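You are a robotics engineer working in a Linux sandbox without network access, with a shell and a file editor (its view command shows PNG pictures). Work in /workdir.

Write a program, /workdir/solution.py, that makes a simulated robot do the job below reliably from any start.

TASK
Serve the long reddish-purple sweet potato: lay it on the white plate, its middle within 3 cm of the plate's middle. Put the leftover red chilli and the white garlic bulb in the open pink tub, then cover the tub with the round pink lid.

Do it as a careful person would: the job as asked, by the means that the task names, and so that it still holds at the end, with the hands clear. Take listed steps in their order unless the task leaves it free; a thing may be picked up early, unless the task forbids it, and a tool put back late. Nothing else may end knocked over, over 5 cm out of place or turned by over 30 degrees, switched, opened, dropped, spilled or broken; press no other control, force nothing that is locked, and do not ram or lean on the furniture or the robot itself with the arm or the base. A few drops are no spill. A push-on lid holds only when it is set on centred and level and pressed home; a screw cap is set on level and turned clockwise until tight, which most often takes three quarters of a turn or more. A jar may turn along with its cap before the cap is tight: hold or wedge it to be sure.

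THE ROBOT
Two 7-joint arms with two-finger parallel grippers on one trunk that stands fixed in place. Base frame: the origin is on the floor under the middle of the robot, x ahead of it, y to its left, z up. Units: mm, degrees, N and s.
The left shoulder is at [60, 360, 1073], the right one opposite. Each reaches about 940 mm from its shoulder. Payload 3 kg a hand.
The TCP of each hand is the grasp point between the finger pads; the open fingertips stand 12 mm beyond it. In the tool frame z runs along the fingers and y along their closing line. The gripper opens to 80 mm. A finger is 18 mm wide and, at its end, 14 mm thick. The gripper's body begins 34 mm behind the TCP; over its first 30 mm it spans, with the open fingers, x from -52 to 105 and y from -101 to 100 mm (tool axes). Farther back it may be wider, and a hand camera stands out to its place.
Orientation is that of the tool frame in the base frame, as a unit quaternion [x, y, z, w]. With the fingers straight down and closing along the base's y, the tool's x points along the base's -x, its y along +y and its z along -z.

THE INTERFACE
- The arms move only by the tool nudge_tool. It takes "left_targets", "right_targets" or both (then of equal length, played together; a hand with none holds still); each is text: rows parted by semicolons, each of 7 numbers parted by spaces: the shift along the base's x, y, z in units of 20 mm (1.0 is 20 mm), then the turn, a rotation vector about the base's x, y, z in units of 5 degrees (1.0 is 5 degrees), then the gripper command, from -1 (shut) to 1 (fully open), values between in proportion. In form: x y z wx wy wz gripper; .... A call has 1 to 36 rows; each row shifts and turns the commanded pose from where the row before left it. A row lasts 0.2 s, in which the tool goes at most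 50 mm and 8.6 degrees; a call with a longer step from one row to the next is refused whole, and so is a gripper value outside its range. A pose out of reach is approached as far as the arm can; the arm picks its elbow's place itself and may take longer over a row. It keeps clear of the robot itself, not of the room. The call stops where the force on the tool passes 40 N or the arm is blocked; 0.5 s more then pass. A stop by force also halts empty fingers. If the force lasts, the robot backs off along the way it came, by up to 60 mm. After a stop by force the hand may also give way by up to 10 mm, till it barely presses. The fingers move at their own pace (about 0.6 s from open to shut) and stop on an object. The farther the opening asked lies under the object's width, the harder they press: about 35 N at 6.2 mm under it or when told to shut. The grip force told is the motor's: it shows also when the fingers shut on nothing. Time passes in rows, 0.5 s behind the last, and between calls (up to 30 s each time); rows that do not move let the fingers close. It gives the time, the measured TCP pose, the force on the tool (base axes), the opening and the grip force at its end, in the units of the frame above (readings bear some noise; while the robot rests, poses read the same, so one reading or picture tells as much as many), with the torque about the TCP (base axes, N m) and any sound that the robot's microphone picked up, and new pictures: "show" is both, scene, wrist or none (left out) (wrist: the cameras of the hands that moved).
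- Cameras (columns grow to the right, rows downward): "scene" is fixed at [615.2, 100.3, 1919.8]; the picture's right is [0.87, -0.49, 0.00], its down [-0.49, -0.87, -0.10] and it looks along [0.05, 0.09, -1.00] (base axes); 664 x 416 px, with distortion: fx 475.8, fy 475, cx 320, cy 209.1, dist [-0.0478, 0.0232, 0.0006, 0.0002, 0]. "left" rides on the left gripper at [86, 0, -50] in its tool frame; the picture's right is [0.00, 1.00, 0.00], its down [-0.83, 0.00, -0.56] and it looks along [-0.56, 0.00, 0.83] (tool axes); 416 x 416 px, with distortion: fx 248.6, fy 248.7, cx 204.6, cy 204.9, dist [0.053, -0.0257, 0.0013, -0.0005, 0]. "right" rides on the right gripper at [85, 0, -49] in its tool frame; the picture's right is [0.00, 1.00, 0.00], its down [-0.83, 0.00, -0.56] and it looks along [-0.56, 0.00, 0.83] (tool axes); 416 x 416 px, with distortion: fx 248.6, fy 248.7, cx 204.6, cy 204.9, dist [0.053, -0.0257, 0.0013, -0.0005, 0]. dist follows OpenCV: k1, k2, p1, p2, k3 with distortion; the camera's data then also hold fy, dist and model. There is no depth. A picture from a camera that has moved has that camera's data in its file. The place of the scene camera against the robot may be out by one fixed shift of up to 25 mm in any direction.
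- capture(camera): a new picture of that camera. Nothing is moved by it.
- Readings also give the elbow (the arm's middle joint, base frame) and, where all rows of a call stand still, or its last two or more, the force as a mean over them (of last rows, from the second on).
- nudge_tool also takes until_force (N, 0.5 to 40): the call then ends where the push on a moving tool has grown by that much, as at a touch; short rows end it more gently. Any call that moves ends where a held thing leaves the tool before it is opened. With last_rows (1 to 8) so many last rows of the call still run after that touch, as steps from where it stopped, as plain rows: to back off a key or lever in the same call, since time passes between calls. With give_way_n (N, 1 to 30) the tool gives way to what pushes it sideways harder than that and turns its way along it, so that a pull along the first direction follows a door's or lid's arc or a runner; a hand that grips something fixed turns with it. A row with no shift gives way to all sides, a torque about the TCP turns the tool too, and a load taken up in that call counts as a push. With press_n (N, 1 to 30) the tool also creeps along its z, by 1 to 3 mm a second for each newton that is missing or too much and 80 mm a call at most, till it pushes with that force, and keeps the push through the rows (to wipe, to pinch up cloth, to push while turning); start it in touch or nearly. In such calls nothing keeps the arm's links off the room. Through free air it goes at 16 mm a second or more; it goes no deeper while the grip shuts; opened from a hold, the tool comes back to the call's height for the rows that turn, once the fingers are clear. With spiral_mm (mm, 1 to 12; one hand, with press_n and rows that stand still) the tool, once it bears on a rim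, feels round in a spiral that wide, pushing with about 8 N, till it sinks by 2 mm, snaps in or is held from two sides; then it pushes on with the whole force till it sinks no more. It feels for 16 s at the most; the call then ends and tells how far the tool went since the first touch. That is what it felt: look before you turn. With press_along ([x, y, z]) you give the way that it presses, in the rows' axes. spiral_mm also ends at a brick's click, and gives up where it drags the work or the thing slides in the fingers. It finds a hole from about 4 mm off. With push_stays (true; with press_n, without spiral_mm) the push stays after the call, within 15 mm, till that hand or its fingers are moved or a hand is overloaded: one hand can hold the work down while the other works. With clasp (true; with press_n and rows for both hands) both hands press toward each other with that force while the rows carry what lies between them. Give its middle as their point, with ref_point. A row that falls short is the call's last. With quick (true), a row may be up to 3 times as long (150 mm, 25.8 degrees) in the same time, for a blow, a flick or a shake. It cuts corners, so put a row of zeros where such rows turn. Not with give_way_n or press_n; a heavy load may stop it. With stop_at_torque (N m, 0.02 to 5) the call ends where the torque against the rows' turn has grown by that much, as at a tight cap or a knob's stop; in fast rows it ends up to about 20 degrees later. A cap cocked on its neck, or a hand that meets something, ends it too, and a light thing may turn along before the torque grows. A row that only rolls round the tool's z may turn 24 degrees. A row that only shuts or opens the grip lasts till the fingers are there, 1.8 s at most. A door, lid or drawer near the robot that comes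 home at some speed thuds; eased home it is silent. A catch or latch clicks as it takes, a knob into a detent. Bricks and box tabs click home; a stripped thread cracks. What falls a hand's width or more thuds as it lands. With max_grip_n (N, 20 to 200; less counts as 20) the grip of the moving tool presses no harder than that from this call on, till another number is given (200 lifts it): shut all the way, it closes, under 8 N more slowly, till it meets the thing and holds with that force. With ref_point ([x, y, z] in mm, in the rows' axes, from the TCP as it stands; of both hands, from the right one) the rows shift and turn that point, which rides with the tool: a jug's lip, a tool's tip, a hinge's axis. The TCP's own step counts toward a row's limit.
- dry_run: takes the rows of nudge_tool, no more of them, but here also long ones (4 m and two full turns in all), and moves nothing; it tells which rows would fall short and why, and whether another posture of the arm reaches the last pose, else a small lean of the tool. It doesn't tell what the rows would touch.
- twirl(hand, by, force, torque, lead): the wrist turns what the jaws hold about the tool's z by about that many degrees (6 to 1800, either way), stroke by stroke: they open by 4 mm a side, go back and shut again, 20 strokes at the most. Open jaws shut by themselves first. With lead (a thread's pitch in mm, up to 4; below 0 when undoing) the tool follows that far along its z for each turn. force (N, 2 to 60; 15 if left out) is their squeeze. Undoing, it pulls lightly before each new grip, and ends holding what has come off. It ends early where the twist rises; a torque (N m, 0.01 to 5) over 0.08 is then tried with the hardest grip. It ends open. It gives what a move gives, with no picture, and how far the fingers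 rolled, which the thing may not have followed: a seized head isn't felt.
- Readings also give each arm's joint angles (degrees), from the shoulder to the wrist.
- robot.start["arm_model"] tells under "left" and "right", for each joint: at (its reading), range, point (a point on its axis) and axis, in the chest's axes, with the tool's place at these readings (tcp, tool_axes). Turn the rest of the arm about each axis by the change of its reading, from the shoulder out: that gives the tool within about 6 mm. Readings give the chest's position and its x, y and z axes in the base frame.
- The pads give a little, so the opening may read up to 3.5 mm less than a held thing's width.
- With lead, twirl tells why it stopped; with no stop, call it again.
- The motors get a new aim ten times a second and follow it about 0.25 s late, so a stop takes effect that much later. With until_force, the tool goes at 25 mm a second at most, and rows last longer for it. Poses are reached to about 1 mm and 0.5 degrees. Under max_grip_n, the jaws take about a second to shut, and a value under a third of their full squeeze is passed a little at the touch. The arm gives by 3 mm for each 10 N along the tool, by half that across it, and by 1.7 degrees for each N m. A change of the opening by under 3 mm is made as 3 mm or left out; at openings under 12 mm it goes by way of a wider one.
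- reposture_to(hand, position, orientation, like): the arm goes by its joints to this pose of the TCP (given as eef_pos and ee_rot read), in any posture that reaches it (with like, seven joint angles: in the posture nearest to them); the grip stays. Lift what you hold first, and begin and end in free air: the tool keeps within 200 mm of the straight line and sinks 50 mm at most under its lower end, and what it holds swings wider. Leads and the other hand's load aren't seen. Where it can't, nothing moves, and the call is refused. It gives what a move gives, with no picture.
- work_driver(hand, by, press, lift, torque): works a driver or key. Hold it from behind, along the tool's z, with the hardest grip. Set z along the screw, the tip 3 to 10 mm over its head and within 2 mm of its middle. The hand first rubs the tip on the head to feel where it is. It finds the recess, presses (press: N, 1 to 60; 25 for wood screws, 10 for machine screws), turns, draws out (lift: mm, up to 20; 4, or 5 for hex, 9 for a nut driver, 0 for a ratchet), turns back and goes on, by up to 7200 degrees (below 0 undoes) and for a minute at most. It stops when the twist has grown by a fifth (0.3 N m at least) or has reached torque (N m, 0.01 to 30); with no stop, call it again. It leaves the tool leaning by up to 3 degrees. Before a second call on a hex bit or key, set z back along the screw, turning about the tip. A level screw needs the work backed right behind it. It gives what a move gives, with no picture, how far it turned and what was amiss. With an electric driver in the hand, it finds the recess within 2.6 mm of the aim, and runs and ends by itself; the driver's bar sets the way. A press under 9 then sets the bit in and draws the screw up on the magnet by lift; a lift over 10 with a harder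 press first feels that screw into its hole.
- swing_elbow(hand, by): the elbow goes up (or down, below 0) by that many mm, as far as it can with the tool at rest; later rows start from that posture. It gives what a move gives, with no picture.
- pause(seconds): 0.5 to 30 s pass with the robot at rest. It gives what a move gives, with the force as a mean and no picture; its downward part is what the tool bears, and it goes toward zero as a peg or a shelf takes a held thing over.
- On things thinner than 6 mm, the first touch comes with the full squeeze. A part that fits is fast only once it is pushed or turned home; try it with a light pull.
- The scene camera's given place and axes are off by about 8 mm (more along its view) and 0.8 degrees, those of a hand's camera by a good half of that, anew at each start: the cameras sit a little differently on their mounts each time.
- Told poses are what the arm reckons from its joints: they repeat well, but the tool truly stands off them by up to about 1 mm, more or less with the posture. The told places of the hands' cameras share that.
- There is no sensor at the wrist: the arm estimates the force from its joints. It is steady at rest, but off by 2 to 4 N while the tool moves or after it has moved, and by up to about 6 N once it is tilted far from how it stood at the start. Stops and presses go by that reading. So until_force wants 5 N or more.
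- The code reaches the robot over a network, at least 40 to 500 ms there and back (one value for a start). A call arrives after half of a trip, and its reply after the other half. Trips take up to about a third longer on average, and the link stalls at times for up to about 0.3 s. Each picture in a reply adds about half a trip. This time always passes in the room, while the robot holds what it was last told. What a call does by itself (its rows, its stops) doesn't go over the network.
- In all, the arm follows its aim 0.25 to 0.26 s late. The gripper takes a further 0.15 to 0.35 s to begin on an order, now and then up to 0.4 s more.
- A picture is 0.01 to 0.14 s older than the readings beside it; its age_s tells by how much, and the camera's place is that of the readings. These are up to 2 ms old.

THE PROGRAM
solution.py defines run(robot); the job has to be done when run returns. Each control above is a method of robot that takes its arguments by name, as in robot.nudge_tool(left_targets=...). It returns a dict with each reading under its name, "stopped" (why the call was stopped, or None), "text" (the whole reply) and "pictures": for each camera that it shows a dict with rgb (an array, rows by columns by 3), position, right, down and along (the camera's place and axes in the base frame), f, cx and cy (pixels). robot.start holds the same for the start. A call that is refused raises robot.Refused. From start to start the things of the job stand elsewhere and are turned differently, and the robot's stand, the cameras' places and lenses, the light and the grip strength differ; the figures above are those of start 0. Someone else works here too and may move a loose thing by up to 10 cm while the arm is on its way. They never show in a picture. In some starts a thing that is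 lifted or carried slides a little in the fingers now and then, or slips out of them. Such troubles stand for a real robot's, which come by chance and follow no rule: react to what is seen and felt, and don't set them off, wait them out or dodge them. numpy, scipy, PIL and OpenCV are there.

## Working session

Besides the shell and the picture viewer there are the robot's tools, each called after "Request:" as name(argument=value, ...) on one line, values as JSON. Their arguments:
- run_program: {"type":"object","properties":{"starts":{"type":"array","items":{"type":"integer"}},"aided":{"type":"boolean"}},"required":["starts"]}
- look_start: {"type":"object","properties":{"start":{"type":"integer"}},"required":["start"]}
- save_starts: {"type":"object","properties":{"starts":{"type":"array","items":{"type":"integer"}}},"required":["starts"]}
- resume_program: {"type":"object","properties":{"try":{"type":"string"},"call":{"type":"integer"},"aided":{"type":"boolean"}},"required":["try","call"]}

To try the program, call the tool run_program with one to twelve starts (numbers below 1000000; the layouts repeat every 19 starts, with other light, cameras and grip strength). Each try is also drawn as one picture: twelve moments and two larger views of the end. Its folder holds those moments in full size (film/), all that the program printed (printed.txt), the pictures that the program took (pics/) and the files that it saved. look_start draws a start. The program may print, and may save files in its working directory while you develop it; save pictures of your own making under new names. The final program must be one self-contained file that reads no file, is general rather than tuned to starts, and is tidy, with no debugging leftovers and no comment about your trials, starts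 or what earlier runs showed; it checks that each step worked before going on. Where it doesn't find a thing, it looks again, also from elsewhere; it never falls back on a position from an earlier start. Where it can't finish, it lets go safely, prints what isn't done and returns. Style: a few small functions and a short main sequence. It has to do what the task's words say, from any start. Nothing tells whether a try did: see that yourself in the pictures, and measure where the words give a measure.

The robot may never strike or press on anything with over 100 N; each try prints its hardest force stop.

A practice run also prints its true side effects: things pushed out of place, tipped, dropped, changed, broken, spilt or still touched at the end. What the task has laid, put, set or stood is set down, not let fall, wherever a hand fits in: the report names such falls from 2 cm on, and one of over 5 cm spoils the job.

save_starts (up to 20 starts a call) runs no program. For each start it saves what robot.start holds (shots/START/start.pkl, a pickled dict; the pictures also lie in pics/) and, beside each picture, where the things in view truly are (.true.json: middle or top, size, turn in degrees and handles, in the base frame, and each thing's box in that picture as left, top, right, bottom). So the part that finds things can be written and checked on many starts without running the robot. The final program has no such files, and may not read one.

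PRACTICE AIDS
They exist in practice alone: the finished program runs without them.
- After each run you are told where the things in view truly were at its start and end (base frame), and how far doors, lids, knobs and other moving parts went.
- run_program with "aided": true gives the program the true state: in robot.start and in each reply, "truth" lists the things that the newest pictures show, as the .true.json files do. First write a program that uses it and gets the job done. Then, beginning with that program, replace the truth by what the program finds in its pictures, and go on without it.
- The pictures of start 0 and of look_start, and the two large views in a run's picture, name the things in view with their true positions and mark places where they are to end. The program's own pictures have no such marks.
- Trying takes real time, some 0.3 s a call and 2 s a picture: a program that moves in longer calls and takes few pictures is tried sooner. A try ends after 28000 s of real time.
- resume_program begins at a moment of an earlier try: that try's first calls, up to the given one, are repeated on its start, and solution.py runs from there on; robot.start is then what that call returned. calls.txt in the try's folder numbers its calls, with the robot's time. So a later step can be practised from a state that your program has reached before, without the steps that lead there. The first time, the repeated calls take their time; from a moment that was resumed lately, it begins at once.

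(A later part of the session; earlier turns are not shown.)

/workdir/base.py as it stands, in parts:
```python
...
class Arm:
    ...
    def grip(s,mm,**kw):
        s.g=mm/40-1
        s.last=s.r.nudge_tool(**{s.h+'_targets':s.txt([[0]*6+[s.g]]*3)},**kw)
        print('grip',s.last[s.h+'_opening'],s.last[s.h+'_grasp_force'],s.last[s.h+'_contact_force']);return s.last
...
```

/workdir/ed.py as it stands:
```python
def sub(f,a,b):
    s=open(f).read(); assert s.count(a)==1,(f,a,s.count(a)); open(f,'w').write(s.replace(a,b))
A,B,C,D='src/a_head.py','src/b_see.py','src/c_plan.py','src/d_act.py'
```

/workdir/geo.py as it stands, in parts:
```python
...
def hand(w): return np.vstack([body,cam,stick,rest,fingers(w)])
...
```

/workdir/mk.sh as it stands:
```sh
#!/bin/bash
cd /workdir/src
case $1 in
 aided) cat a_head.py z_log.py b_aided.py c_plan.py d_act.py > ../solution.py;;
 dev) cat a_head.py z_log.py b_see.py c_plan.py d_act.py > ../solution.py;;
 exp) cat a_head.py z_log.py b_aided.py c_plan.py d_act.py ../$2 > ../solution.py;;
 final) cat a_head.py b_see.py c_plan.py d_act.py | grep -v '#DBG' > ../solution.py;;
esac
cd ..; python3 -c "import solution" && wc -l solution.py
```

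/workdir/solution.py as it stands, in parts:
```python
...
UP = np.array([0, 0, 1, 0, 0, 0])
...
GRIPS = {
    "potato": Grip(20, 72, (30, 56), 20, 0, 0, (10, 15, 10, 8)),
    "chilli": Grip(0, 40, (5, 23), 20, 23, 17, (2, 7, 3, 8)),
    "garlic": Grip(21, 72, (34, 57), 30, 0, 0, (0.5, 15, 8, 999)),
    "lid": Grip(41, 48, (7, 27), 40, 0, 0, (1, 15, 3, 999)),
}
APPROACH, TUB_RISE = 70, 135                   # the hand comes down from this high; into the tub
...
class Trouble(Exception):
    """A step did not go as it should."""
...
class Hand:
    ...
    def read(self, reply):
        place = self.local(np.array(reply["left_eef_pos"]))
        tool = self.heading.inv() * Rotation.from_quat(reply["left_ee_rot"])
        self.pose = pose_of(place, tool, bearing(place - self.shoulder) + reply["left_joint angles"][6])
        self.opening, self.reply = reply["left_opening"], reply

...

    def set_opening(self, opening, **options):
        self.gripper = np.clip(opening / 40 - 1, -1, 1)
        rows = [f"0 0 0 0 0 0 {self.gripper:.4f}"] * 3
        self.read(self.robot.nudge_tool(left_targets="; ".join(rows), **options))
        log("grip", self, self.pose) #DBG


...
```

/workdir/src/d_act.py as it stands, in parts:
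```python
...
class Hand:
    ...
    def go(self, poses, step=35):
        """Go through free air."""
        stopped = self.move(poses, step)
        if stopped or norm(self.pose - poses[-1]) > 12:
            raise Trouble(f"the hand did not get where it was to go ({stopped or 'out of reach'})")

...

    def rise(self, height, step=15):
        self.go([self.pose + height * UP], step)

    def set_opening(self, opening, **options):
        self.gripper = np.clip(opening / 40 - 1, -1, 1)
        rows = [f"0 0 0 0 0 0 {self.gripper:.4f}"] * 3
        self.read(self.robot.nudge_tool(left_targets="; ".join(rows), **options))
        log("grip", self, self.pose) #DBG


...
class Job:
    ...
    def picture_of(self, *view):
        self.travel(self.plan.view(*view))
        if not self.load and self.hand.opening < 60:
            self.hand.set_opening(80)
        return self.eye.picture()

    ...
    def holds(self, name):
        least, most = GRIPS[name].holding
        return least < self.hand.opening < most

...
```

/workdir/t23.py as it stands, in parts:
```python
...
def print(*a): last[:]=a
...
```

Request:
run_program(starts=[75,70,57,78,79,83])

```text
start 75: the program ran to its end; ended at 280 s after 127 calls; force stops 0; side effects: chilli was let fall 4 cm into its place; garlic was let fall 4 cm into its place; picture: runs/030_start75/film.png
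truly, at the start (base frame, mm): sweet potato middle [684.0, 389.0, 880.0], turned 1.0 degrees; plate middle [660.0, 80.0, 871.0], turned -90.0 degrees; chilli middle [610.0, 294.0, 867.0], turned 78.0 degrees; washing tub middle [880.0, 55.0, 923.0], turned -90.0 degrees; garlic middle [824.0, 403.0, 882.0], turned 1.0 degrees; tub lid middle [960.0, 265.0, 882.0], turned -90.0 degrees
truly, at the end (base frame, mm): sweet potato middle [660.0, 80.0, 884.0], turned 15.0 degrees; plate middle [660.0, 80.0, 871.0], turned -90.0 degrees; washing tub middle [853.0, 58.0, 923.0], turned -92.0 degrees; tub lid middle [854.0, 56.0, 1008.0], turned -102.0 degrees; mug middle [750.0, 263.0, 910.0], turned 60.0 degrees; chopping board middle [925.0, -91.0, 1090.0], turned -180.0 degrees; sieve middle [926.0, 375.0, 1182.0], turned -90.0 degrees
truly, parts that move: right sink door turns from 0 (shut) to 95 (open) degrees: 0 at the start, 0 to 0 on the way, 0 at the end; corner cupboard door turns from 0 (shut) to 95 (open) degrees: 0 at the start, 0 to 0 on the way, 0 at the end
REL chilli z 66 short -1.0 low 10 mean 37
REL garlic z 62 short 0.5 low 37 mean 37

start 70: the program ran to its end; ended at 307 s after 143 calls; force stops 0; side effects: chilli was let fall 3 cm into its place; picture: runs/030_start70/film.png
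truly, at the start (base frame, mm): sweet potato middle [575.0, 383.0, 880.0], turned 1.0 degrees; plate middle [610.0, 80.0, 871.0], turned -90.0 degrees; chilli middle [582.0, 260.0, 867.0], turned -71.0 degrees; washing tub middle [830.0, 55.0, 923.0], turned -90.0 degrees; garlic middle [723.0, 382.0, 882.0], turned 137.0 degrees; tub lid middle [910.0, 265.0, 882.0], turned -90.0 degrees; sieve middle [877.0, 375.0, 1182.0], turned -90.0 degrees; mug middle [700.0, 263.0, 910.0], turned 60.0 degrees
truly, at the end (base frame, mm): sweet potato middle [611.0, 80.0, 884.0], turned 20.0 degrees; plate middle [610.0, 80.0, 871.0], turned -90.0 degrees; washing tub middle [835.0, 58.0, 923.0], turned -91.0 degrees; tub lid middle [832.0, 59.0, 1008.0], turned -126.0 degrees; mug middle [700.0, 263.0, 910.0], turned 60.0 degrees; chopping board middle [875.0, -91.0, 1090.0], turned 180.0 degrees; fridge freezer door middle [558.0, -568.0, 1265.0], turned to 0.0 degrees (shut 0.0, open 112.0); sieve middle [877.0, 375.0, 1182.0], turned -90.0 degrees
truly, parts that move: right sink door turns from 0 (shut) to 95 (open) degrees: 0 at the start, 0 to 0 on the way, 0 at the end; corner cupboard door turns from 0 (shut) to 95 (open) degrees: 0 at the start, 0 to 0 on the way, 0 at the end; fridge freezer door turns from 0 (shut) to 112 (open) degrees: 0 at the start, 0 to 0 on the way, 0 at the end
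REL chilli z 62 short 0.9 low 10 mean 34
REL garlic z 58 short 3.0 low 32 mean 32

start 57: the program ran to its end; ended at 268 s after 129 calls; force stops 0; side effects: chilli was let fall 4 cm into its place; garlic was let fall 4 cm into its place; picture: runs/030_start57/film.png
truly, at the start (base frame, mm): sweet potato middle [593.0, 380.0, 880.0], turned 1.0 degrees; plate middle [651.0, 63.0, 871.0], turned -97.0 degrees; chilli middle [578.0, 252.0, 867.0], turned 104.0 degrees; washing tub middle [880.0, 55.0, 923.0], turned -90.0 degrees; garlic middle [780.0, 385.0, 882.0], turned 17.0 degrees; tub lid middle [960.0, 265.0, 882.0], turned -90.0 degrees
truly, at the end (base frame, mm): sweet potato middle [651.0, 62.0, 884.0], turned 14.0 degrees; plate middle [651.0, 63.0, 871.0], turned -97.0 degrees; washing tub middle [856.0, 56.0, 923.0], turned -94.0 degrees; tub lid middle [857.0, 54.0, 1008.0], turned -90.0 degrees; mug middle [750.0, 263.0, 910.0], turned 60.0 degrees; chopping board middle [925.0, -91.0, 1090.0], turned -180.0 degrees
truly, parts that move: right sink door turns from 0 (shut) to 95 (open) degrees: 0 at the start, 0 to 0 on the way, 0 at the end; corner cupboard door turns from 0 (shut) to 95 (open) degrees: 0 at the start, 0 to 0 on the way, 0 at the end
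REL chilli z 64 short -0.9 low 6 mean 34
REL garlic z 62 short -0.3 low 37 mean 37

start 78: the program ran to its end; ended at 288 s after 126 calls; force stops 0; side effects: chilli was let fall 2 cm into its place; picture: runs/030_start78/film.png
truly, at the start (base frame, mm): sweet potato middle [685.0, 401.0, 880.0], turned 1.0 degrees; plate middle [660.0, 80.0, 871.0], turned -90.0 degrees; chilli middle [593.0, 244.0, 867.0], turned 5.0 degrees; washing tub middle [880.0, 55.0, 923.0], turned -90.0 degrees; garlic middle [825.0, 403.0, 882.0], turned 1.0 degrees; tub lid middle [960.0, 265.0, 882.0], turned -90.0 degrees
truly, at the end (base frame, mm): sweet potato middle [660.0, 81.0, 884.0], turned 16.0 degrees; plate middle [660.0, 80.0, 871.0], turned -90.0 degrees; washing tub middle [859.0, 55.0, 923.0], turned -90.0 degrees; tub lid middle [861.0, 56.0, 1008.0], turned -102.0 degrees; mug middle [750.0, 263.0, 910.0], turned 60.0 degrees; chopping board middle [925.0, -91.0, 1090.0], turned 180.0 degrees; sieve middle [927.0, 375.0, 1182.0], turned -90.0 degrees
truly, parts that move: right sink door turns from 0 (shut) to 95 (open) degrees: 0 at the start, 0 to 0 on the way, 0 at the end; corner cupboard door turns from 0 (shut) to 95 (open) degrees: 0 at the start, 0 to 0 on the way, 0 at the end
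REL chilli z 64 short -0.3 low 7 mean 34
REL garlic z 62 short -0.7 low 37 mean 37

start 79: the program ran to its end; ended at 303 s after 130 calls; force stops 0; side effects: chilli was let fall 3 cm into its place; garlic was let fall 3 cm into its place; picture: runs/030_start79/film.png
truly, at the start (base frame, mm): sweet potato middle [642.0, 401.0, 880.0], turned 1.0 degrees; plate middle [639.0, 69.0, 871.0], turned 96.0 degrees; chilli middle [609.0, 280.0, 867.0], turned 104.0 degrees; washing tub middle [880.0, 55.0, 923.0], turned -90.0 degrees; garlic middle [824.0, 403.0, 882.0], turned 1.0 degrees; tub lid middle [960.0, 265.0, 882.0], turned -90.0 degrees
truly, at the end (base frame, mm): sweet potato middle [638.0, 70.0, 884.0], turned 2.0 degrees; plate middle [639.0, 69.0, 871.0], turned 96.0 degrees; washing tub middle [851.0, 56.0, 923.0], turned -94.0 degrees; tub lid middle [851.0, 54.0, 1008.0], turned -90.0 degrees; mug middle [750.0, 263.0, 910.0], turned 60.0 degrees; chopping board middle [925.0, -91.0, 1090.0], turned -180.0 degrees
truly, parts that move: right sink door turns from 0 (shut) to 95 (open) degrees: 0 at the start, 0 to 0 on the way, 0 at the end; corner cupboard door turns from 0 (shut) to 95 (open) degrees: 0 at the start, 0 to 0 on the way, 0 at the end
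REL chilli z 64 short -1.4 low -1 mean 30
REL garlic z 59 short 0.2 low 33 mean 33

start 83: the program ran to its end; ended at 311 s after 134 calls; force stops 0; side effects: chilli was let fall 2 cm into its place; picture: runs/030_start83/film.png
truly, at the start (base frame, mm): sweet potato middle [704.0, 386.0, 880.0], turned 1.0 degrees; plate middle [660.0, 80.0, 871.0], turned -90.0 degrees; chilli middle [621.0, 251.0, 867.0], turned -99.0 degrees; washing tub middle [880.0, 55.0, 923.0], turned -90.0 degrees; garlic middle [824.0, 403.0, 882.0], turned 1.0 degrees; tub lid middle [960.0, 265.0, 882.0], turned -90.0 degrees; mug middle [750.0, 263.0, 910.0], turned 60.0 degrees
truly, at the end (base frame, mm): sweet potato middle [660.0, 79.0, 884.0], turned 9.0 degrees; plate middle [660.0, 80.0, 871.0], turned -90.0 degrees; washing tub middle [850.0, 50.0, 923.0], turned -96.0 degrees; tub lid middle [851.0, 49.0, 1008.0], turned -102.0 degrees; mug middle [750.0, 263.0, 910.0], turned 60.0 degrees; chopping board middle [925.0, -91.0, 1090.0], turned -180.0 degrees; sieve middle [926.0, 375.0, 1182.0], turned -90.0 degrees
truly, parts that move: right sink door turns from 0 (shut) to 95 (open) degrees: 0 at the start, 0 to 0 on the way, 0 at the end; corner cupboard door turns from 0 (shut) to 95 (open) degrees: 0 at the start, 0 to 0 on the way, 0 at the end
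REL chilli z 61 short -1.3 low -1 mean 29
REL garlic z 61 short 0.4 low 35 mean 35
```

```bash
cd /workdir && rm -rf src_v030 && cp -r src src_v030 && ./mk.sh final && sed -n 1,75p solution.py && sed -n '/^# -* the job/,$p' solution.py && python3 - <<'E'
import ast,re
s=open('/workdir/solution.py').read();t=ast.parse(s)
names=[n.name for n in ast.walk(t) if isinstance(n,(ast.FunctionDef,ast.ClassDef))]+[x.id for n in t.body if isinstance(n,ast.Assign) for tt in n.targets for x in ast.walk(tt) if isinstance(x,ast.Name)]
print('unused',[n for n in set(names) if len(re.findall(r'\b'+n+r'\b',s))<2])
print(max(map(len,s.split('\n'))), re.findall(r'\n\n\n\n',s), 'open(' in s.replace('opening(',''))
E
```

```text
1013 solution.py
"""Serve the sweet potato on the plate, put the chilli and the garlic in the tub, and cover it.

The left arm does the work. Lengths are in mm and angles in degrees. Places are given in the
counter's frame: its origin is the top's front corner by the wall, x runs into the counter,
y along its front edge and z up. A pose is [x, y, z, lean x, lean y, spin]: the TCP, how far the
fingers lean from straight down toward x and y, and how far the hand is turned about them.
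"""
from collections import namedtuple

import cv2
import numpy as np
from numpy.linalg import norm
from scipy.optimize import differential_evolution, least_squares
from scipy.spatial.transform import Rotation

GOALS = {"potato": "plate", "chilli": "tub", "garlic": "tub", "lid": "tub"}
TOLERANCE = {"potato": 18, "chilli": 80, "garlic": 80, "lid": 10}       # from the goal's middle
FOODS = ["potato", "chilli", "garlic"]

DOWN = Rotation.from_quat([0, 1, 0, 0])
UP = np.array([0, 0, 1, 0, 0, 0])
REACH = 714                                    # shoulder to wrist, arm nearly straight
CAMERA, CAMERA_AXIS = np.array([86, 0, -50]), np.array([-0.56, 0, 0.83])        # in the tool frame
PARKED = np.array([260, -260, 1250])           # where the right hand waits, in the base frame

COUNTER_HEIGHT, COUNTER_DEPTH, SINK_EDGE = 860, 600, 545
FURNITURE = np.array([                         # boxes to keep out of: low corner, high corner
    [[-45, -400, -99], [900, 0, 900]],         # side wall (a fridge, with its handles)
    [[212, 0, 0], [900, 40, 110]],             # leaning chopping board, foot
    [[212, 0, 0], [900, 31, 470]],             # leaning chopping board, upper part
    [[330, 0, 405], [900, 1200, 900]],         # rack
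    [[170, 0, 680], [900, 1200, 900]]], np.float32)     # wall cupboard
SIEVE = (386, 479, 310, 84, 24)                # hangs from the rack: middle, radius, half thickness
BESIDE_SIEVE = np.array([SIEVE[0] + 12, SIEVE[1] - 100, 0])
VIEWS = [((200, 340, 0), 400, -10),            # of the counter: target, height and twist of the hand
         ((200, 300, 0), 400, -100), ((310, 200, 0), 420, -165), ((190, 340, 0), 420, -180)]

# Each thing as upright solids in a row: (place along the thing, foot radius, top radius, height).
SOLIDS = {
    "potato": [(-35, 21, 21, 42), (0, 23, 23, 42), (35, 21, 21, 42)],
    "chilli": [(along, 10, 10, 15) for along in (-44, -22, 0, 22, 44)],
    "garlic": [(0, 25, 25, 46)],
    "plate": [(0, 100, 100, 21)],
    "tub": [(0, 84, 108, 126)],
    "lid": [(0, 120, 120, 14), (0, 80, 80, 25), (0, 12, 12, 44)],
    "mug": [(0, 41, 41, 100), (52, 12, 12, 90), (68, 12, 12, 90)],
}
TUB_INSIDE = (78, 102.5, 126)
TUB_FLOOR, PLATE_FLOOR, LID_SEAT = 4, 4, 126
SUPPORTS = [("tub", 80, TUB_FLOOR), ("plate", 95, PLATE_FLOOR), ("lid", 115, 20)]   # radius, height

# How to take hold: the TCP's height, the opening before and while holding, the squeeze, the
# wanted shift and pitch toward the camera's side, and the leeway in shift, pitch, roll, yaw.
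Grip = namedtuple("Grip", "height opening holding force shift pitch leeway")
GRIPS = {
    "potato": Grip(20, 72, (30, 56), 20, 0, 0, (10, 15, 10, 8)),
    "chilli": Grip(0, 40, (5, 23), 20, 23, 17, (2, 7, 3, 8)),
    "garlic": Grip(21, 72, (34, 57), 30, 0, 0, (0.5, 15, 8, 999)),
    "lid": Grip(41, 48, (7, 27), 40, 0, 0, (1, 15, 3, 999)),
}
APPROACH, TUB_RISE = 70, 135                   # the hand comes down from this high; into the tub
RELEASE = 8                                    # the fingers open by this much inside the tub
EASY_REACH = 845                               # from the shoulder to the tub's middle, seen from above

Thing = namedtuple("Thing", "place yaw")       # middle of its foot; direction of its long axis
Load = namedtuple("Load", "name thing grasp opening balls")


class Trouble(Exception):
    """A step did not go as it should."""


# ---------------------------------------------------------------- geometry

def turn(yaw):
# ---------------------------------------------------------------- the job

class Job:
    """Looks at the counter, and takes and places things on it."""

    def __init__(self, robot):
        self.hand = Hand(robot)
        self.eye, self.plan = Eye(self.hand), Planner(self.hand.shoulder)
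        self.things, self.load = self.plan.things, None
        self.done = dict.fromkeys(GOALS, False)

    def travel(self, goal):
        way = self.plan.route(self.hand.pose, goal, self.hand.opening, self.load)
        self.hand.sweep(way, 25 if self.load else 35)

    def picture_of(self, *view):
        self.travel(self.plan.view(*view))
        if not self.load and self.hand.opening < 60:
            self.hand.set_opening(80)
        return self.eye.picture()

    def spot(self, picture, name, last=None, lenience=0):
        """Bring a thing's place up to date if the picture shows it, and tell whether it does."""
        thing = picture.search(name, last, lenience)
        if thing:
            self.things[name] = picture.supported(name, thing, self.things)
        return thing is not None

    def align(self, pictures, headings, play):
        """Move the frame onto the counter, as the first of the pictures shows it."""
        frame = find_counter(pictures[0], headings, play)
        for part in [self.hand] + pictures:
            part.reframe(*frame)
        self.plan.shoulder = self.hand.shoulder

    def survey(self):
        """Find the counter and the things on it, and calibrate the cameras on them."""
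        first = self.eye.picture("scene")
        self.align([first], bearing(first.middle()) + np.arange(-55, 35, 0.5), play=6)
        park_right_arm(self.hand)
        pictures = [self.eye.picture("scene")] + [self.picture_of(*view) for view in VIEWS]
        self.eye.calibrate(pictures)
        self.align(pictures, np.arange(-3, 3, 0.2), play=0)
        for picture in pictures:
            for name in OUTLINES:
                self.spot(picture, name)
        for name in OUTLINES:
            if name not in self.things and name != "mug":
                self.find(name)

    def find(self, name):
        """Look for a thing from above where it was last seen, then from elsewhere; returns the picture."""
        last = self.things.get(name)
        for view in ([(last.place, 340)] if last else []) + VIEWS[::-1] + [None]:
            picture = self.picture_of(*view) if view else self.eye.picture("scene")
            for other in OUTLINES:
                if other != name and other in self.things and not self.load:
                    self.spot(picture, other, self.things[other])
            if last and self.spot(picture, name, last, LENIENCE) or self.spot(picture, name):
                return picture
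        raise Trouble(f"the {name} is not to be seen")

    def confirm(self, name):
        """Look at a thing from close by; False if it cannot be made out there."""
        if self.load and self.load.name == "lid":
            return True                        # the lid fills the picture
        picture = self.eye.picture()
        return self.spot(picture, name, self.things[name]) or picture.agrees(name, self.things[name])

    def is_done(self, name):
        """Look whether a thing lies at its goal."""
        picture = self.find(name)
        if name == "lid":
            self.things["tub"] = picture.tub_beside(self.things["lid"]) or self.things["tub"]
        offset = self.things[name].place - self.things[GOALS[name]].place
        self.done[name] = norm(offset[:2]) < TOLERANCE[name]
        return self.done[name]

    def approach(self, name, choose, height, opening=None):
        """Go to this height above the chosen pose and look again; choose anew while the thing moves."""
        for attempt in range(5):
            pose, before = choose(), self.things[name].place
            if opening is not None:
                self.hand.set_opening(opening)
            self.travel(pose + height * UP)
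            if not self.confirm(name) and attempt % 2 == 0:
                self.find(name)
            elif norm(shift := self.things[name].place - before) < 8:
                pose[:3] += shift
                self.hand.go([pose + height * UP])
                return pose
        raise Trouble(f"the {name} does not stay in its place")

    def holds(self, name):
        least, most = GRIPS[name].holding
        return least < self.hand.opening < most

    def check_hold(self, name):
        if not self.holds(name):
            raise Trouble(f"the {name} is not in the hand")

    def pick(self, name):
        def choose():
            if name == "lid":
                self.draw_lid_nearer()
            return self.plan.grasp(name)

        grip = GRIPS[name]
        grasp = self.approach(name, choose, APPROACH, grip.opening)
        if self.hand.feel(grasp) > 5:
            raise Trouble(f"something is in the way of the fingers at the {name}")
        self.hand.set_opening(0, max_grip_n=grip.force)
        self.check_hold(name)
        thing, grasp = self.things.pop(name), self.hand.pose
        balls = thing_balls(name, thing)
        balls[:, :3] = rotation(grasp).inv().apply(balls[:, :3] - grasp[:3])
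        self.load = Load(name, thing, grasp, self.hand.opening, balls)
        self.hand.go([self.plan.lift(self.load)], step=8)
        self.check_hold(name)
        if name == "lid" and abs(self.hand.opening - self.load.opening) > 1:
            self.let_go()
            raise Trouble("the knob has slid in the fingers")

    def unload(self, place):
        """Note that the thing that was held is now at about this place."""
        load, self.load = self.load, None
        self.things[load.name] = Thing(place, load.thing.yaw + self.hand.pose[5] - load.grasp[5])

    def set_on(self, goal, height):
        """Set the held thing on the middle of another."""
        def choose():
            return self.plan.set_down(self.load, self.things[goal].place + [0, 0, height], [goal])

        pose = self.approach(goal, choose, 45)
        self.check_hold(self.load.name)
        if self.hand.feel(pose - 12 * UP) < 2:
            raise Trouble(f"the {goal} does not bear the {self.load.name}")
        self.hand.rise(2)
        self.hand.set_opening(self.hand.opening + 22)
        self.unload(self.things[goal].place + [0, 0, height])
        self.hand.rise(APPROACH)

    def set_into_tub(self):
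        """Let the held thing go as low in the tub as the hand gets; leave with narrow fingers."""
        pose = self.approach("tub", lambda: self.plan.into_tub(self.load), TUB_RISE)
        self.check_hold(self.load.name)
        if self.hand.feel(pose - 2 * UP) > 11:
            self.hand.go([pose + TUB_RISE * UP], step=10)
            raise Trouble("the hand does not get down into the tub")
        self.check_hold(self.load.name)
        held = self.hand.opening
        for widen in (RELEASE, 2 * RELEASE, 3 * RELEASE):
            self.hand.set_opening(held + widen)
            self.hand.set_opening(held - 8)
            if self.hand.opening < held - 5:
                break
            self.hand.rise(3)
        self.unload(self.things["tub"].place + [0, 0, TUB_FLOOR])
        self.hand.go([pose + TUB_RISE * UP], step=10)

    def reach_to(self, name, spot, shift):
        """Bring the shut fingers above a spot of a thing, ready to draw it by shift."""
        def choose():
            return self.plan.stroke(name, self.things[name].place + spot, shift)

        return self.approach(name, choose, APPROACH, opening=0)

    def draw_tub_nearer(self):
        """The hand gets deep into the tub only within easy reach: hook its wall and slide it a little."""
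        self.find("tub")
        excess = norm((self.things["tub"].place - self.hand.shoulder)[:2]) - EASY_REACH
        if excess > 10:
            way = np.array([-1, 0.08, 0])      # forward, and a little off the board
            shift = np.r_[way * (15 + min(excess, 28)), 0, 0, 0]
            pose = self.reach_to("tub", 68 * way + [0, 0, 112], shift)
            if self.hand.feel(pose) < 5:
                self.hand.move([pose + shift], step=5, until_force=10)
                self.hand.go([pose + shift * 0.7])
            self.hand.rise(APPROACH)
            self.find("tub")

    def draw_lid_nearer(self):
        """While the knob is hard to get at, slide the lid out from under the sieve by the fingertips."""
        for _ in range(4):
            way = BESIDE_SIEVE - self.things["lid"].place
            if norm(way) < 25 or way[2] or self.plan.is_handy("lid"):
                return
            shift = np.r_[unit(way) * min(norm(way), 35), 0, 0, 0]
            self.hand.feel(self.reach_to("lid", 97 * unit(way) + [0, 0, 29], shift) - 12 * UP)
            self.hand.move([self.hand.pose + shift], step=5, press_n=10, press_along=[0, 0, -1])
            self.hand.rise(APPROACH)
            self.find("lid")

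    def back_off(self):
        """After a mishap: keep what is still held, else open the hand, and draw back."""
        if self.load and not self.holds(self.load.name):
            self.unload(self.hand.pose[:3] * [1, 1, 0])
        elif not self.load:
            self.hand.set_opening(self.hand.opening + 10)
        if self.hand.pose[2] < 110:
            self.hand.move([self.hand.pose + 60 * UP], step=10)

    def let_go(self):
        """Lower what is still held until it is borne, open the hand and draw it back."""
        if self.load:
            self.hand.feel(self.hand.pose - (self.hand.pose[2] - 10) * UP)
            self.hand.set_opening(self.hand.opening + 22)
            self.unload(self.hand.pose[:3] * [1, 1, 0])
            self.hand.move([self.hand.pose + 60 * UP], step=10)

    def deliver(self, name):
        """Take a thing, unless it is in the hand already, and set it down at its goal."""
        if not self.load:
            self.pick(name)
        elif name != "lid":
            self.find(GOALS[name])
        if name == "potato":
            self.set_on("plate", PLATE_FLOOR)
        elif name == "lid":
            self.set_on("tub", LID_SEAT)
        else:
            self.set_into_tub()

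    def put(self, name):
        """Bring a thing to its goal, and see that it is there; try again after a mishap."""
        for attempt in range(6):
            try:
                if attempt and not self.load and self.is_done(name):
                    return
                self.deliver(name)
            except Trouble as trouble:
                print(f"Trying again: {trouble}.")
                self.back_off()
        if self.load or not self.is_done(name):
            raise Trouble(f"the {name} would not go to the {GOALS[name]}")


def run(robot):
    job = Job(robot)
    try:
        job.survey()
        job.put("potato")
        job.draw_tub_nearer()
        job.put("chilli")
        job.put("garlic")
        job.put("lid")
        if not job.is_done("potato"):
            job.put("potato")
    except (Trouble, robot.Refused) as trouble:
        undone = [f"{name} to {goal}" for name, goal in GOALS.items() if not job.done[name]]
        print(f"Stopped because {trouble}. Not done: {', '.join(undone) or 'the last look'}.")
        job.let_go()
unused ['run']
108 [] False
```

```bash
cd /workdir && python3 - <<'E'
exec(open('ed.py').read())
sub(D,'''    def holds(self, name):
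        least, most = GRIPS[name].holding
        return least < self.hand.opening < most

    def check_hold(self, name):
        if not self.holds(name):
            raise Trouble(f"the {name} is not in the hand")

    def pick(self, name):
''','''    def check_hold(self):
        if self.hand.is_empty():
            raise Trouble(f"the {self.load.name} has slipped out of the hand")

    def pick(self, name):
        """Take hold of a thing and lift it a little."""
''')
sub(D,'''        self.hand.set_opening(0, max_grip_n=grip.force)
        self.check_hold(name)
''','''        self.hand.set_opening(0, max_grip_n=grip.force)
        if not grip.holding[0] < self.hand.opening < grip.holding[1]:
            raise Trouble(f"the fingers did not close on the {name}")
''')
s=open(D).read()
s=s.replace("self.check_hold(name)","self.check_hold()").replace("self.check_hold(self.load.name)","self.check_hold()")
open(D,'w').write(s)
sub(D,"if self.load and not self.holds(self.load.name):","if self.load and self.hand.is_empty():")
sub(D,'''    def rise(self, height, step=15):
        self.go([self.pose + height * UP], step)
''','''    def rise(self, height):
        self.go([self.pose + height * UP], step=15)

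    def is_empty(self):
        """Whether the fingers, told to shut, have nothing between them."""
        return self.opening < 3
''')
sub(D,'''    def picture_of(self, *view):
''','''    def picture_of(self, *view):
        """Go to a view and take a picture, with empty fingers opened out of its way."""
''')
sub(D,"# forward, and a little off the board","# to the front, and a little off the board")
sub(A,'''APPROACH, TUB_RISE = 70, 135                   # the hand comes down from this high; into the tub''',
'''APPROACH, TUB_RISE = 70, 135                   # the hand's last way down: to a thing, into the tub''')
E
grep -n "rise(" src/d_act.py | tr '\n' ';'; grep -n "holds(\|check_hold" src/d_act.py | tr '\n' ';'; ./mk.sh final; md5sum solution.py
```

```text
93:    def rise(self, height):;246:        self.hand.rise(2);249:        self.hand.rise(APPROACH);266:            self.hand.rise(3);288:            self.hand.rise(APPROACH);300:            self.hand.rise(APPROACH);204:    def check_hold(self):;227:        self.check_hold();243:        self.check_hold();254:        self.check_hold();258:        self.check_hold();1016 solution.py
a7118818a311f451dcee8d1f82c90657  solution.py
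```

Request:
run_program(starts=[100,101,102,103,104,105,106,107,108,109,110,111])

```text
start 100: the program ran to its end; ended at 302 s after 140 calls; force stops 0; side effects: chilli was let fall 2 cm into its place; picture: runs/031_start100/film.png
truly, at the start (base frame, mm): sweet potato middle [617.0, 403.0, 880.0], turned 1.0 degrees; plate middle [610.0, 80.0, 871.0], turned -90.0 degrees; chilli middle [573.0, 319.0, 867.0], turned -44.0 degrees; washing tub middle [830.0, 55.0, 923.0], turned -90.0 degrees; garlic middle [774.0, 403.0, 882.0], turned 1.0 degrees; tub lid middle [910.0, 265.0, 882.0], turned -90.0 degrees; sieve middle [876.0, 375.0, 1182.0], turned -90.0 degrees; mug middle [700.0, 263.0, 910.0], turned 60.0 degrees
truly, at the end (base frame, mm): sweet potato middle [609.0, 80.0, 884.0], turned 17.0 degrees; plate middle [610.0, 80.0, 871.0], turned -90.0 degrees; washing tub middle [833.0, 56.0, 923.0], turned -91.0 degrees; tub lid middle [833.0, 55.0, 1008.0], turned -114.0 degrees; mug middle [700.0, 263.0, 910.0], turned 60.0 degrees; chopping board middle [875.0, -91.0, 1090.0], turned 180.0 degrees; fridge freezer door middle [558.0, -568.0, 1265.0], turned to 0.0 degrees (shut 0.0, open 112.0); sieve middle [876.0, 375.0, 1182.0], turned -90.0 degrees
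truly, parts that move: fridge freezer door turns from 0 (shut) to 112 (open) degrees: 0 at the start, 0 to 0 on the way, 0 at the end; right sink door turns from 0 (shut) to 95 (open) degrees: 0 at the start, 0 to 0 on the way, 0 at the end; corner cupboard door turns from 0 (shut) to 95 (open) degrees: 0 at the start, 0 to 0 on the way, 0 at the end

start 101: the program ran to its end; ended at 269 s after 140 calls; force stops 0; side effects: chilli was let fall 2 cm into its place; picture: runs/031_start101/film.png
truly, at the start (base frame, mm): sweet potato middle [552.0, 497.0, 880.0], turned 1.0 degrees; plate middle [560.0, 180.0, 871.0], turned -90.0 degrees; chilli middle [482.0, 438.0, 867.0], turned -177.0 degrees; washing tub middle [780.0, 155.0, 923.0], turned -90.0 degrees; garlic middle [693.0, 477.0, 882.0], turned -177.0 degrees; tub lid middle [860.0, 365.0, 882.0], turned -90.0 degrees; mug middle [650.0, 363.0, 910.0], turned 60.0 degrees; sieve middle [826.0, 475.0, 1182.0], turned -90.0 degrees
truly, at the end (base frame, mm): sweet potato middle [559.0, 180.0, 884.0], turned 15.0 degrees; plate middle [560.0, 180.0, 871.0], turned -90.0 degrees; washing tub middle [787.0, 158.0, 923.0], turned -91.0 degrees; tub lid middle [787.0, 159.0, 1008.0], turned -126.0 degrees; mug middle [650.0, 363.0, 910.0], turned 60.0 degrees; fridge freezer door middle [508.0, -468.0, 1265.0], turned to 0.0 degrees (shut 0.0, open 112.0); chopping board middle [825.0, 9.0, 1090.0], turned 180.0 degrees; sieve middle [826.0, 475.0, 1182.0], turned -90.0 degrees
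truly, parts that move: fridge freezer door turns from 0 (shut) to 112 (open) degrees: 0 at the start, 0 to 0 on the way, 0 at the end; right sink door turns from 0 (shut) to 95 (open) degrees: 0 at the start, 0 to 0 on the way, 0 at the end; corner cupboard door turns from 0 (shut) to 95 (open) degrees: 0 at the start, 0 to 0 on the way, 0 at the end

start 102: the program ran to its end; ended at 265 s after 124 calls; force stops 0; side effects: none; picture: runs/031_start102/film.png
truly, at the start (base frame, mm): sweet potato middle [704.0, 385.0, 880.0], turned 1.0 degrees; plate middle [660.0, 80.0, 871.0], turned -90.0 degrees; chilli middle [621.0, 251.0, 867.0], turned -99.0 degrees; washing tub middle [880.0, 55.0, 923.0], turned -90.0 degrees; garlic middle [825.0, 403.0, 882.0], turned 1.0 degrees; tub lid middle [960.0, 265.0, 882.0], turned -90.0 degrees; sieve middle [927.0, 375.0, 1182.0], turned -90.0 degrees; mug middle [750.0, 263.0, 910.0], turned 60.0 degrees
truly, at the end (base frame, mm): sweet potato middle [659.0, 79.0, 884.0], turned 8.0 degrees; plate middle [660.0, 80.0, 871.0], turned -90.0 degrees; washing tub middle [845.0, 41.0, 923.0], turned -98.0 degrees; tub lid middle [847.0, 47.0, 1008.0], turned -90.0 degrees; mug middle [750.0, 263.0, 910.0], turned 60.0 degrees; chopping board middle [925.0, -91.0, 1090.0], turned 180.0 degrees; sieve middle [927.0, 375.0, 1182.0], turned -90.0 degrees
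truly, parts that move: right sink door turns from 0 (shut) to 95 (open) degrees: 0 at the start, 0 to 0 on the way, 0 at the end; corner cupboard door turns from 0 (shut) to 95 (open) degrees: 0 at the start, 0 to 0 on the way, 0 at the end

start 103: the program ran to its end; ended at 278 s after 137 calls; force stops 0; side effects: none; picture: runs/031_start103/film.png
truly, at the start (base frame, mm): sweet potato middle [178.0, 743.0, 880.0], turned 46.0 degrees; plate middle [375.0, 488.0, 871.0], turned -45.0 degrees; chilli middle [190.0, 626.0, 867.0], turned -27.0 degrees; washing tub middle [548.0, 626.0, 923.0], turned -45.0 degrees; garlic middle [263.0, 833.0, 882.0], turned 46.0 degrees; tub lid middle [456.0, 831.0, 882.0], turned -45.0 degrees; fridge freezer door middle [796.0, -7.0, 1265.0], turned to 0.0 degrees (shut 0.0, open 112.0); mug middle [309.0, 681.0, 910.0], turned 105.0 degrees; chopping board middle [683.0, 554.0, 1090.0], turned -135.0 degrees
truly, at the end (base frame, mm): sweet potato middle [378.0, 489.0, 884.0], turned 1.0 degrees; plate middle [375.0, 488.0, 871.0], turned -45.0 degrees; washing tub middle [538.0, 626.0, 923.0], turned -43.0 degrees; tub lid middle [541.0, 626.0, 1008.0], turned -81.0 degrees; mug middle [309.0, 681.0, 910.0], turned 105.0 degrees; chopping board middle [683.0, 554.0, 1090.0], turned -135.0 degrees; sieve middle [355.0, 885.0, 1182.0], turned -45.0 degrees
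truly, parts that move: fridge freezer door turns from 0 (shut) to 112 (open) degrees: 0 at the start, 0 to 0 on the way, 0 at the end; right sink door turns from 0 (shut) to 95 (open) degrees: 0 at the start, 0 to 0 on the way, 0 at the end; corner cupboard door turns from 0 (shut) to 95 (open) degrees: 0 at the start, 0 to 0 on the way, 0 at the end

start 104: the program ran to its end; ended at 254 s after 137 calls; force stops 0; side effects: veg was dropped, not set down; veg was dropped, not set down; chilli was let fall 7 cm into its place; garlic was let fall 5 cm into its place; picture: runs/031_start104/film.png
truly, at the start (base frame, mm): sweet potato middle [667.0, 403.0, 880.0], turned 1.0 degrees; plate middle [660.0, 80.0, 871.0], turned -90.0 degrees; chilli middle [583.0, 314.0, 867.0], turned 127.0 degrees; washing tub middle [880.0, 55.0, 923.0], turned -90.0 degrees; garlic middle [780.0, 384.0, 882.0], turned -163.0 degrees; tub lid middle [960.0, 265.0, 882.0], turned -90.0 degrees; sieve middle [926.0, 375.0, 1182.0], turned -90.0 degrees; mug middle [750.0, 263.0, 910.0], turned 60.0 degrees
truly, at the end (base frame, mm): sweet potato middle [661.0, 78.0, 884.0], turned 16.0 degrees; plate middle [660.0, 80.0, 871.0], turned -90.0 degrees; chilli middle [927.0, 44.0, 871.0], turned 6.0 degrees; washing tub middle [913.0, 60.0, 923.0], turned -86.0 degrees; garlic middle [924.0, 5.0, 886.0], turned 104.0 degrees; tub lid middle [960.0, 265.0, 882.0], turned -90.0 degrees; sieve middle [926.0, 375.0, 1182.0], turned -90.0 degrees; mug middle [750.0, 263.0, 910.0], turned 60.0 degrees; chopping board middle [925.0, -91.0, 1090.0], turned -180.0 degrees; kitchen roll middle [1148.0, 83.0, 1110.0], turned -90.0 degrees
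truly, parts that move: right sink door turns from 0 (shut) to 95 (open) degrees: 0 at the start, 0 to 0 on the way, 0 at the end; corner cupboard door turns from 0 (shut) to 95 (open) degrees: 0 at the start, 0 to 0 on the way, 0 at the end
Trying again: no clear pose in reach to take the lid.
Trying again: no clear pose in reach to take the lid.
Trying again: no clear pose in reach to take the lid.
Trying again: no clear pose in reach to take the lid.
Trying again: no clear pose in reach to take the lid.
Trying again: no clear pose in reach to take the lid.
Stopped because the lid would not go to the tub. Not done: lid to tub.

start 105: the program ran to its end; ended at 276 s after 127 calls; force stops 0; side effects: chilli was let fall 3 cm into its place; garlic was let fall 3 cm into its place; picture: runs/031_start105/film.png
truly, at the start (base frame, mm): sweet potato middle [589.0, 394.0, 880.0], turned 1.0 degrees; plate middle [560.0, 80.0, 871.0], turned -90.0 degrees; chilli middle [502.0, 287.0, 867.0], turned -90.0 degrees; washing tub middle [780.0, 55.0, 923.0], turned -90.0 degrees; garlic middle [725.0, 403.0, 882.0], turned 1.0 degrees; tub lid middle [860.0, 265.0, 882.0], turned -90.0 degrees; sieve middle [827.0, 375.0, 1182.0], turned -90.0 degrees; mug middle [650.0, 263.0, 910.0], turned 60.0 degrees
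truly, at the end (base frame, mm): sweet potato middle [560.0, 81.0, 884.0], turned 16.0 degrees; plate middle [560.0, 80.0, 871.0], turned -90.0 degrees; washing tub middle [782.0, 58.0, 923.0], turned -89.0 degrees; tub lid middle [781.0, 58.0, 1008.0], turned -126.0 degrees; mug middle [650.0, 263.0, 910.0], turned 60.0 degrees; fridge freezer door middle [508.0, -568.0, 1265.0], turned to 0.0 degrees (shut 0.0, open 112.0); chopping board middle [825.0, -91.0, 1090.0], turned 180.0 degrees; sieve middle [827.0, 375.0, 1182.0], turned -90.0 degrees
truly, parts that move: fridge freezer door turns from 0 (shut) to 112 (open) degrees: 0 at the start, 0 to 0 on the way, 0 at the end; right sink door turns from 0 (shut) to 95 (open) degrees: 0 at the start, 0 to 0 on the way, 0 at the end; corner cupboard door turns from 0 (shut) to 95 (open) degrees: 0 at the start, 0 to 0 on the way, 0 at the end

start 106: the program ran to its end; ended at 378 s after 181 calls; force stops 0; side effects: none; picture: runs/031_start106/film.png
truly, at the start (base frame, mm): sweet potato middle [552.0, 483.0, 880.0], turned 1.0 degrees; plate middle [560.0, 180.0, 871.0], turned -90.0 degrees; chilli middle [521.0, 350.0, 867.0], turned 39.0 degrees; washing tub middle [780.0, 155.0, 923.0], turned -90.0 degrees; garlic middle [655.0, 495.0, 882.0], turned -22.0 degrees; tub lid middle [860.0, 365.0, 882.0], turned -90.0 degrees; sieve middle [826.0, 475.0, 1182.0], turned -90.0 degrees
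truly, at the end (base frame, mm): sweet potato middle [559.0, 182.0, 884.0], turned 13.0 degrees; plate middle [560.0, 180.0, 871.0], turned -90.0 degrees; washing tub middle [783.0, 158.0, 923.0], turned -92.0 degrees; tub lid middle [784.0, 158.0, 1008.0], turned -113.0 degrees; mug middle [650.0, 363.0, 910.0], turned 60.0 degrees; fridge freezer door middle [508.0, -468.0, 1265.0], turned to 0.0 degrees (shut 0.0, open 112.0); chopping board middle [825.0, 9.0, 1090.0], turned 180.0 degrees; sieve middle [826.0, 475.0, 1182.0], turned -90.0 degrees
truly, parts that move: fridge freezer door turns from 0 (shut) to 112 (open) degrees: 0 at the start, 0 to 0 on the way, 0 at the end; right sink door turns from 0 (shut) to 95 (open) degrees: 0 at the start, 0 to 0 on the way, 0 at the end; corner cupboard door turns from 0 (shut) to 95 (open) degrees: 0 at the start, 0 to 0 on the way, 0 at the end

start 107: the program ran to its end; ended at 290 s after 141 calls; force stops 0; side effects: chilli was let fall 4 cm into its place; picture: runs/031_start107/film.png
truly, at the start (base frame, mm): sweet potato middle [138.0, 693.0, 880.0], turned 46.0 degrees; plate middle [410.0, 523.0, 871.0], turned -45.0 degrees; chilli middle [216.0, 657.0, 867.0], turned 81.0 degrees; washing tub middle [583.0, 661.0, 923.0], turned -45.0 degrees; garlic middle [266.0, 823.0, 882.0], turned 134.0 degrees; tub lid middle [491.0, 866.0, 882.0], turned -45.0 degrees; fridge freezer door middle [832.0, 28.0, 1265.0], turned to 0.0 degrees (shut 0.0, open 112.0); sieve middle [390.0, 920.0, 1182.0], turned -45.0 degrees; mug middle [344.0, 717.0, 910.0], turned 105.0 degrees
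truly, at the end (base frame, mm): sweet potato middle [410.0, 524.0, 884.0], turned 47.0 degrees; plate middle [410.0, 523.0, 871.0], turned -45.0 degrees; washing tub middle [581.0, 662.0, 923.0], turned -45.0 degrees; tub lid middle [580.0, 661.0, 1008.0], turned -81.0 degrees; mug middle [344.0, 717.0, 910.0], turned 105.0 degrees; chopping board middle [718.0, 590.0, 1090.0], turned -135.0 degrees; sieve middle [390.0, 920.0, 1182.0], turned -45.0 degrees
truly, parts that move: fridge freezer door turns from 0 (shut) to 112 (open) degrees: 0 at the start, 0 to 0 on the way, 0 at the end; right sink door turns from 0 (shut) to 95 (open) degrees: 0 at the start, 0 to 0 on the way, 0 at the end; corner cupboard door turns from 0 (shut) to 95 (open) degrees: 0 at the start, 0 to 0 on the way, 0 at the end

start 108: the program ran to its end; ended at 419 s after 177 calls; force stops 0; side effects: garlic was let fall 3 cm into its place; picture: runs/031_start108/film.png
truly, at the start (base frame, mm): sweet potato middle [575.0, 384.0, 880.0], turned 1.0 degrees; plate middle [610.0, 80.0, 871.0], turned -90.0 degrees; chilli middle [582.0, 260.0, 867.0], turned -71.0 degrees; washing tub middle [830.0, 55.0, 923.0], turned -90.0 degrees; garlic middle [723.0, 382.0, 882.0], turned 137.0 degrees; tub lid middle [910.0, 265.0, 882.0], turned -90.0 degrees; sieve middle [876.0, 375.0, 1182.0], turned -90.0 degrees; mug middle [700.0, 263.0, 910.0], turned 60.0 degrees
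truly, at the end (base frame, mm): sweet potato middle [610.0, 80.0, 884.0], turned 20.0 degrees; plate middle [610.0, 80.0, 871.0], turned -90.0 degrees; washing tub middle [835.0, 59.0, 923.0], turned -92.0 degrees; tub lid middle [834.0, 59.0, 1008.0], turned -107.0 degrees; mug middle [700.0, 263.0, 910.0], turned 60.0 degrees; chopping board middle [875.0, -91.0, 1090.0], turned -180.0 degrees; fridge freezer door middle [558.0, -568.0, 1265.0], turned to 0.0 degrees (shut 0.0, open 112.0); sieve middle [876.0, 375.0, 1182.0], turned -90.0 degrees
truly, parts that move: right sink door turns from 0 (shut) to 95 (open) degrees: 0 at the start, 0 to 0 on the way, 0 at the end; corner cupboard door turns from 0 (shut) to 95 (open) degrees: 0 at the start, 0 to 0 on the way, 0 at the end; fridge freezer door turns from 0 (shut) to 112 (open) degrees: 0 at the start, 0 to 0 on the way, 0 at the end
Trying again: the fingers did not close on the chilli.
Trying again: the hand did not get where it was to go (stopped in row 5 (left hand): the held thing left the tool; the commanded pose is now the measured one).

start 109: the program ran to its end; ended at 242 s after 120 calls; force stops 0; side effects: chilli was let fall 3 cm into its place; picture: runs/031_start109/film.png
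truly, at the start (base frame, mm): sweet potato middle [613.0, 498.0, 880.0], turned 1.0 degrees; plate middle [560.0, 180.0, 871.0], turned -90.0 degrees; chilli middle [522.0, 410.0, 867.0], turned 87.0 degrees; washing tub middle [780.0, 155.0, 923.0], turned -90.0 degrees; garlic middle [724.0, 503.0, 882.0], turned 1.0 degrees; tub lid middle [860.0, 365.0, 882.0], turned -90.0 degrees; sieve middle [826.0, 475.0, 1182.0], turned -90.0 degrees; mug middle [650.0, 363.0, 910.0], turned 60.0 degrees
truly, at the end (base frame, mm): sweet potato middle [559.0, 180.0, 884.0], turned 8.0 degrees; plate middle [560.0, 180.0, 871.0], turned -90.0 degrees; washing tub middle [781.0, 159.0, 923.0], turned -91.0 degrees; tub lid middle [782.0, 159.0, 1008.0], turned -126.0 degrees; mug middle [650.0, 363.0, 910.0], turned 60.0 degrees; fridge freezer door middle [508.0, -468.0, 1265.0], turned to 0.0 degrees (shut 0.0, open 112.0); chopping board middle [825.0, 9.0, 1090.0], turned -180.0 degrees; sieve middle [826.0, 475.0, 1182.0], turned -90.0 degrees
truly, parts that move: fridge freezer door turns from 0 (shut) to 112 (open) degrees: 0 at the start, 0 to 0 on the way, 0 at the end; right sink door turns from 0 (shut) to 95 (open) degrees: 0 at the start, 0 to 0 on the way, 0 at the end; corner cupboard door turns from 0 (shut) to 95 (open) degrees: 0 at the start, 0 to 0 on the way, 0 at the end

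start 110: the program ran to its end; ended at 264 s after 126 calls; force stops 0; side effects: chilli was let fall 2 cm into its place; picture: runs/031_start110/film.png
truly, at the start (base frame, mm): sweet potato middle [187.0, 756.0, 880.0], turned 46.0 degrees; plate middle [410.0, 523.0, 871.0], turned -45.0 degrees; chilli middle [187.0, 659.0, 867.0], turned 51.0 degrees; washing tub middle [583.0, 661.0, 923.0], turned -45.0 degrees; garlic middle [298.0, 868.0, 882.0], turned 46.0 degrees; tub lid middle [491.0, 866.0, 882.0], turned -45.0 degrees; fridge freezer door middle [832.0, 28.0, 1265.0], turned to 0.0 degrees (shut 0.0, open 112.0); sieve middle [390.0, 920.0, 1182.0], turned -45.0 degrees
truly, at the end (base frame, mm): sweet potato middle [412.0, 523.0, 884.0], turned 62.0 degrees; plate middle [410.0, 523.0, 871.0], turned -45.0 degrees; washing tub middle [582.0, 662.0, 923.0], turned -44.0 degrees; tub lid middle [584.0, 660.0, 1008.0], turned -69.0 degrees; mug middle [344.0, 717.0, 910.0], turned 105.0 degrees; chopping board middle [718.0, 590.0, 1090.0], turned -135.0 degrees; sieve middle [390.0, 920.0, 1182.0], turned -45.0 degrees
truly, parts that move: fridge freezer door turns from 0 (shut) to 112 (open) degrees: 0 at the start, 0 to 0 on the way, 0 at the end; right sink door turns from 0 (shut) to 95 (open) degrees: 0 at the start, 0 to 0 on the way, 0 at the end; corner cupboard door turns from 0 (shut) to 95 (open) degrees: 0 at the start, 0 to 0 on the way, 0 at the end

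start 111: the program ran to its end; ended at 338 s after 145 calls; force stops 0; side effects: chilli was let fall 2 cm into its place; picture: runs/031_start111/film.png
truly, at the start (base frame, mm): sweet potato middle [603.0, 385.0, 880.0], turned 1.0 degrees; plate middle [560.0, 80.0, 871.0], turned -90.0 degrees; chilli middle [540.0, 267.0, 867.0], turned 116.0 degrees; washing tub middle [780.0, 55.0, 923.0], turned -90.0 degrees; garlic middle [725.0, 403.0, 882.0], turned 1.0 degrees; tub lid middle [860.0, 265.0, 882.0], turned -90.0 degrees; mug middle [650.0, 263.0, 910.0], turned 60.0 degrees; sieve middle [827.0, 375.0, 1182.0], turned -90.0 degrees
truly, at the end (base frame, mm): sweet potato middle [560.0, 81.0, 884.0], turned 3.0 degrees; plate middle [560.0, 80.0, 871.0], turned -90.0 degrees; washing tub middle [783.0, 57.0, 923.0], turned -91.0 degrees; tub lid middle [783.0, 56.0, 1008.0], turned -114.0 degrees; mug middle [650.0, 263.0, 910.0], turned 60.0 degrees; fridge freezer door middle [508.0, -568.0, 1265.0], turned to 0.0 degrees (shut 0.0, open 112.0); chopping board middle [825.0, -91.0, 1090.0], turned 180.0 degrees; sieve middle [827.0, 375.0, 1182.0], turned -90.0 degrees
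truly, parts that move: right sink door turns from 0 (shut) to 95 (open) degrees: 0 at the start, 0 to 0 on the way, 0 at the end; corner cupboard door turns from 0 (shut) to 95 (open) degrees: 0 at the start, 0 to 0 on the way, 0 at the end; fridge freezer door turns from 0 (shut) to 112 (open) degrees: 0 at the start, 0 to 0 on the way, 0 at the end
```

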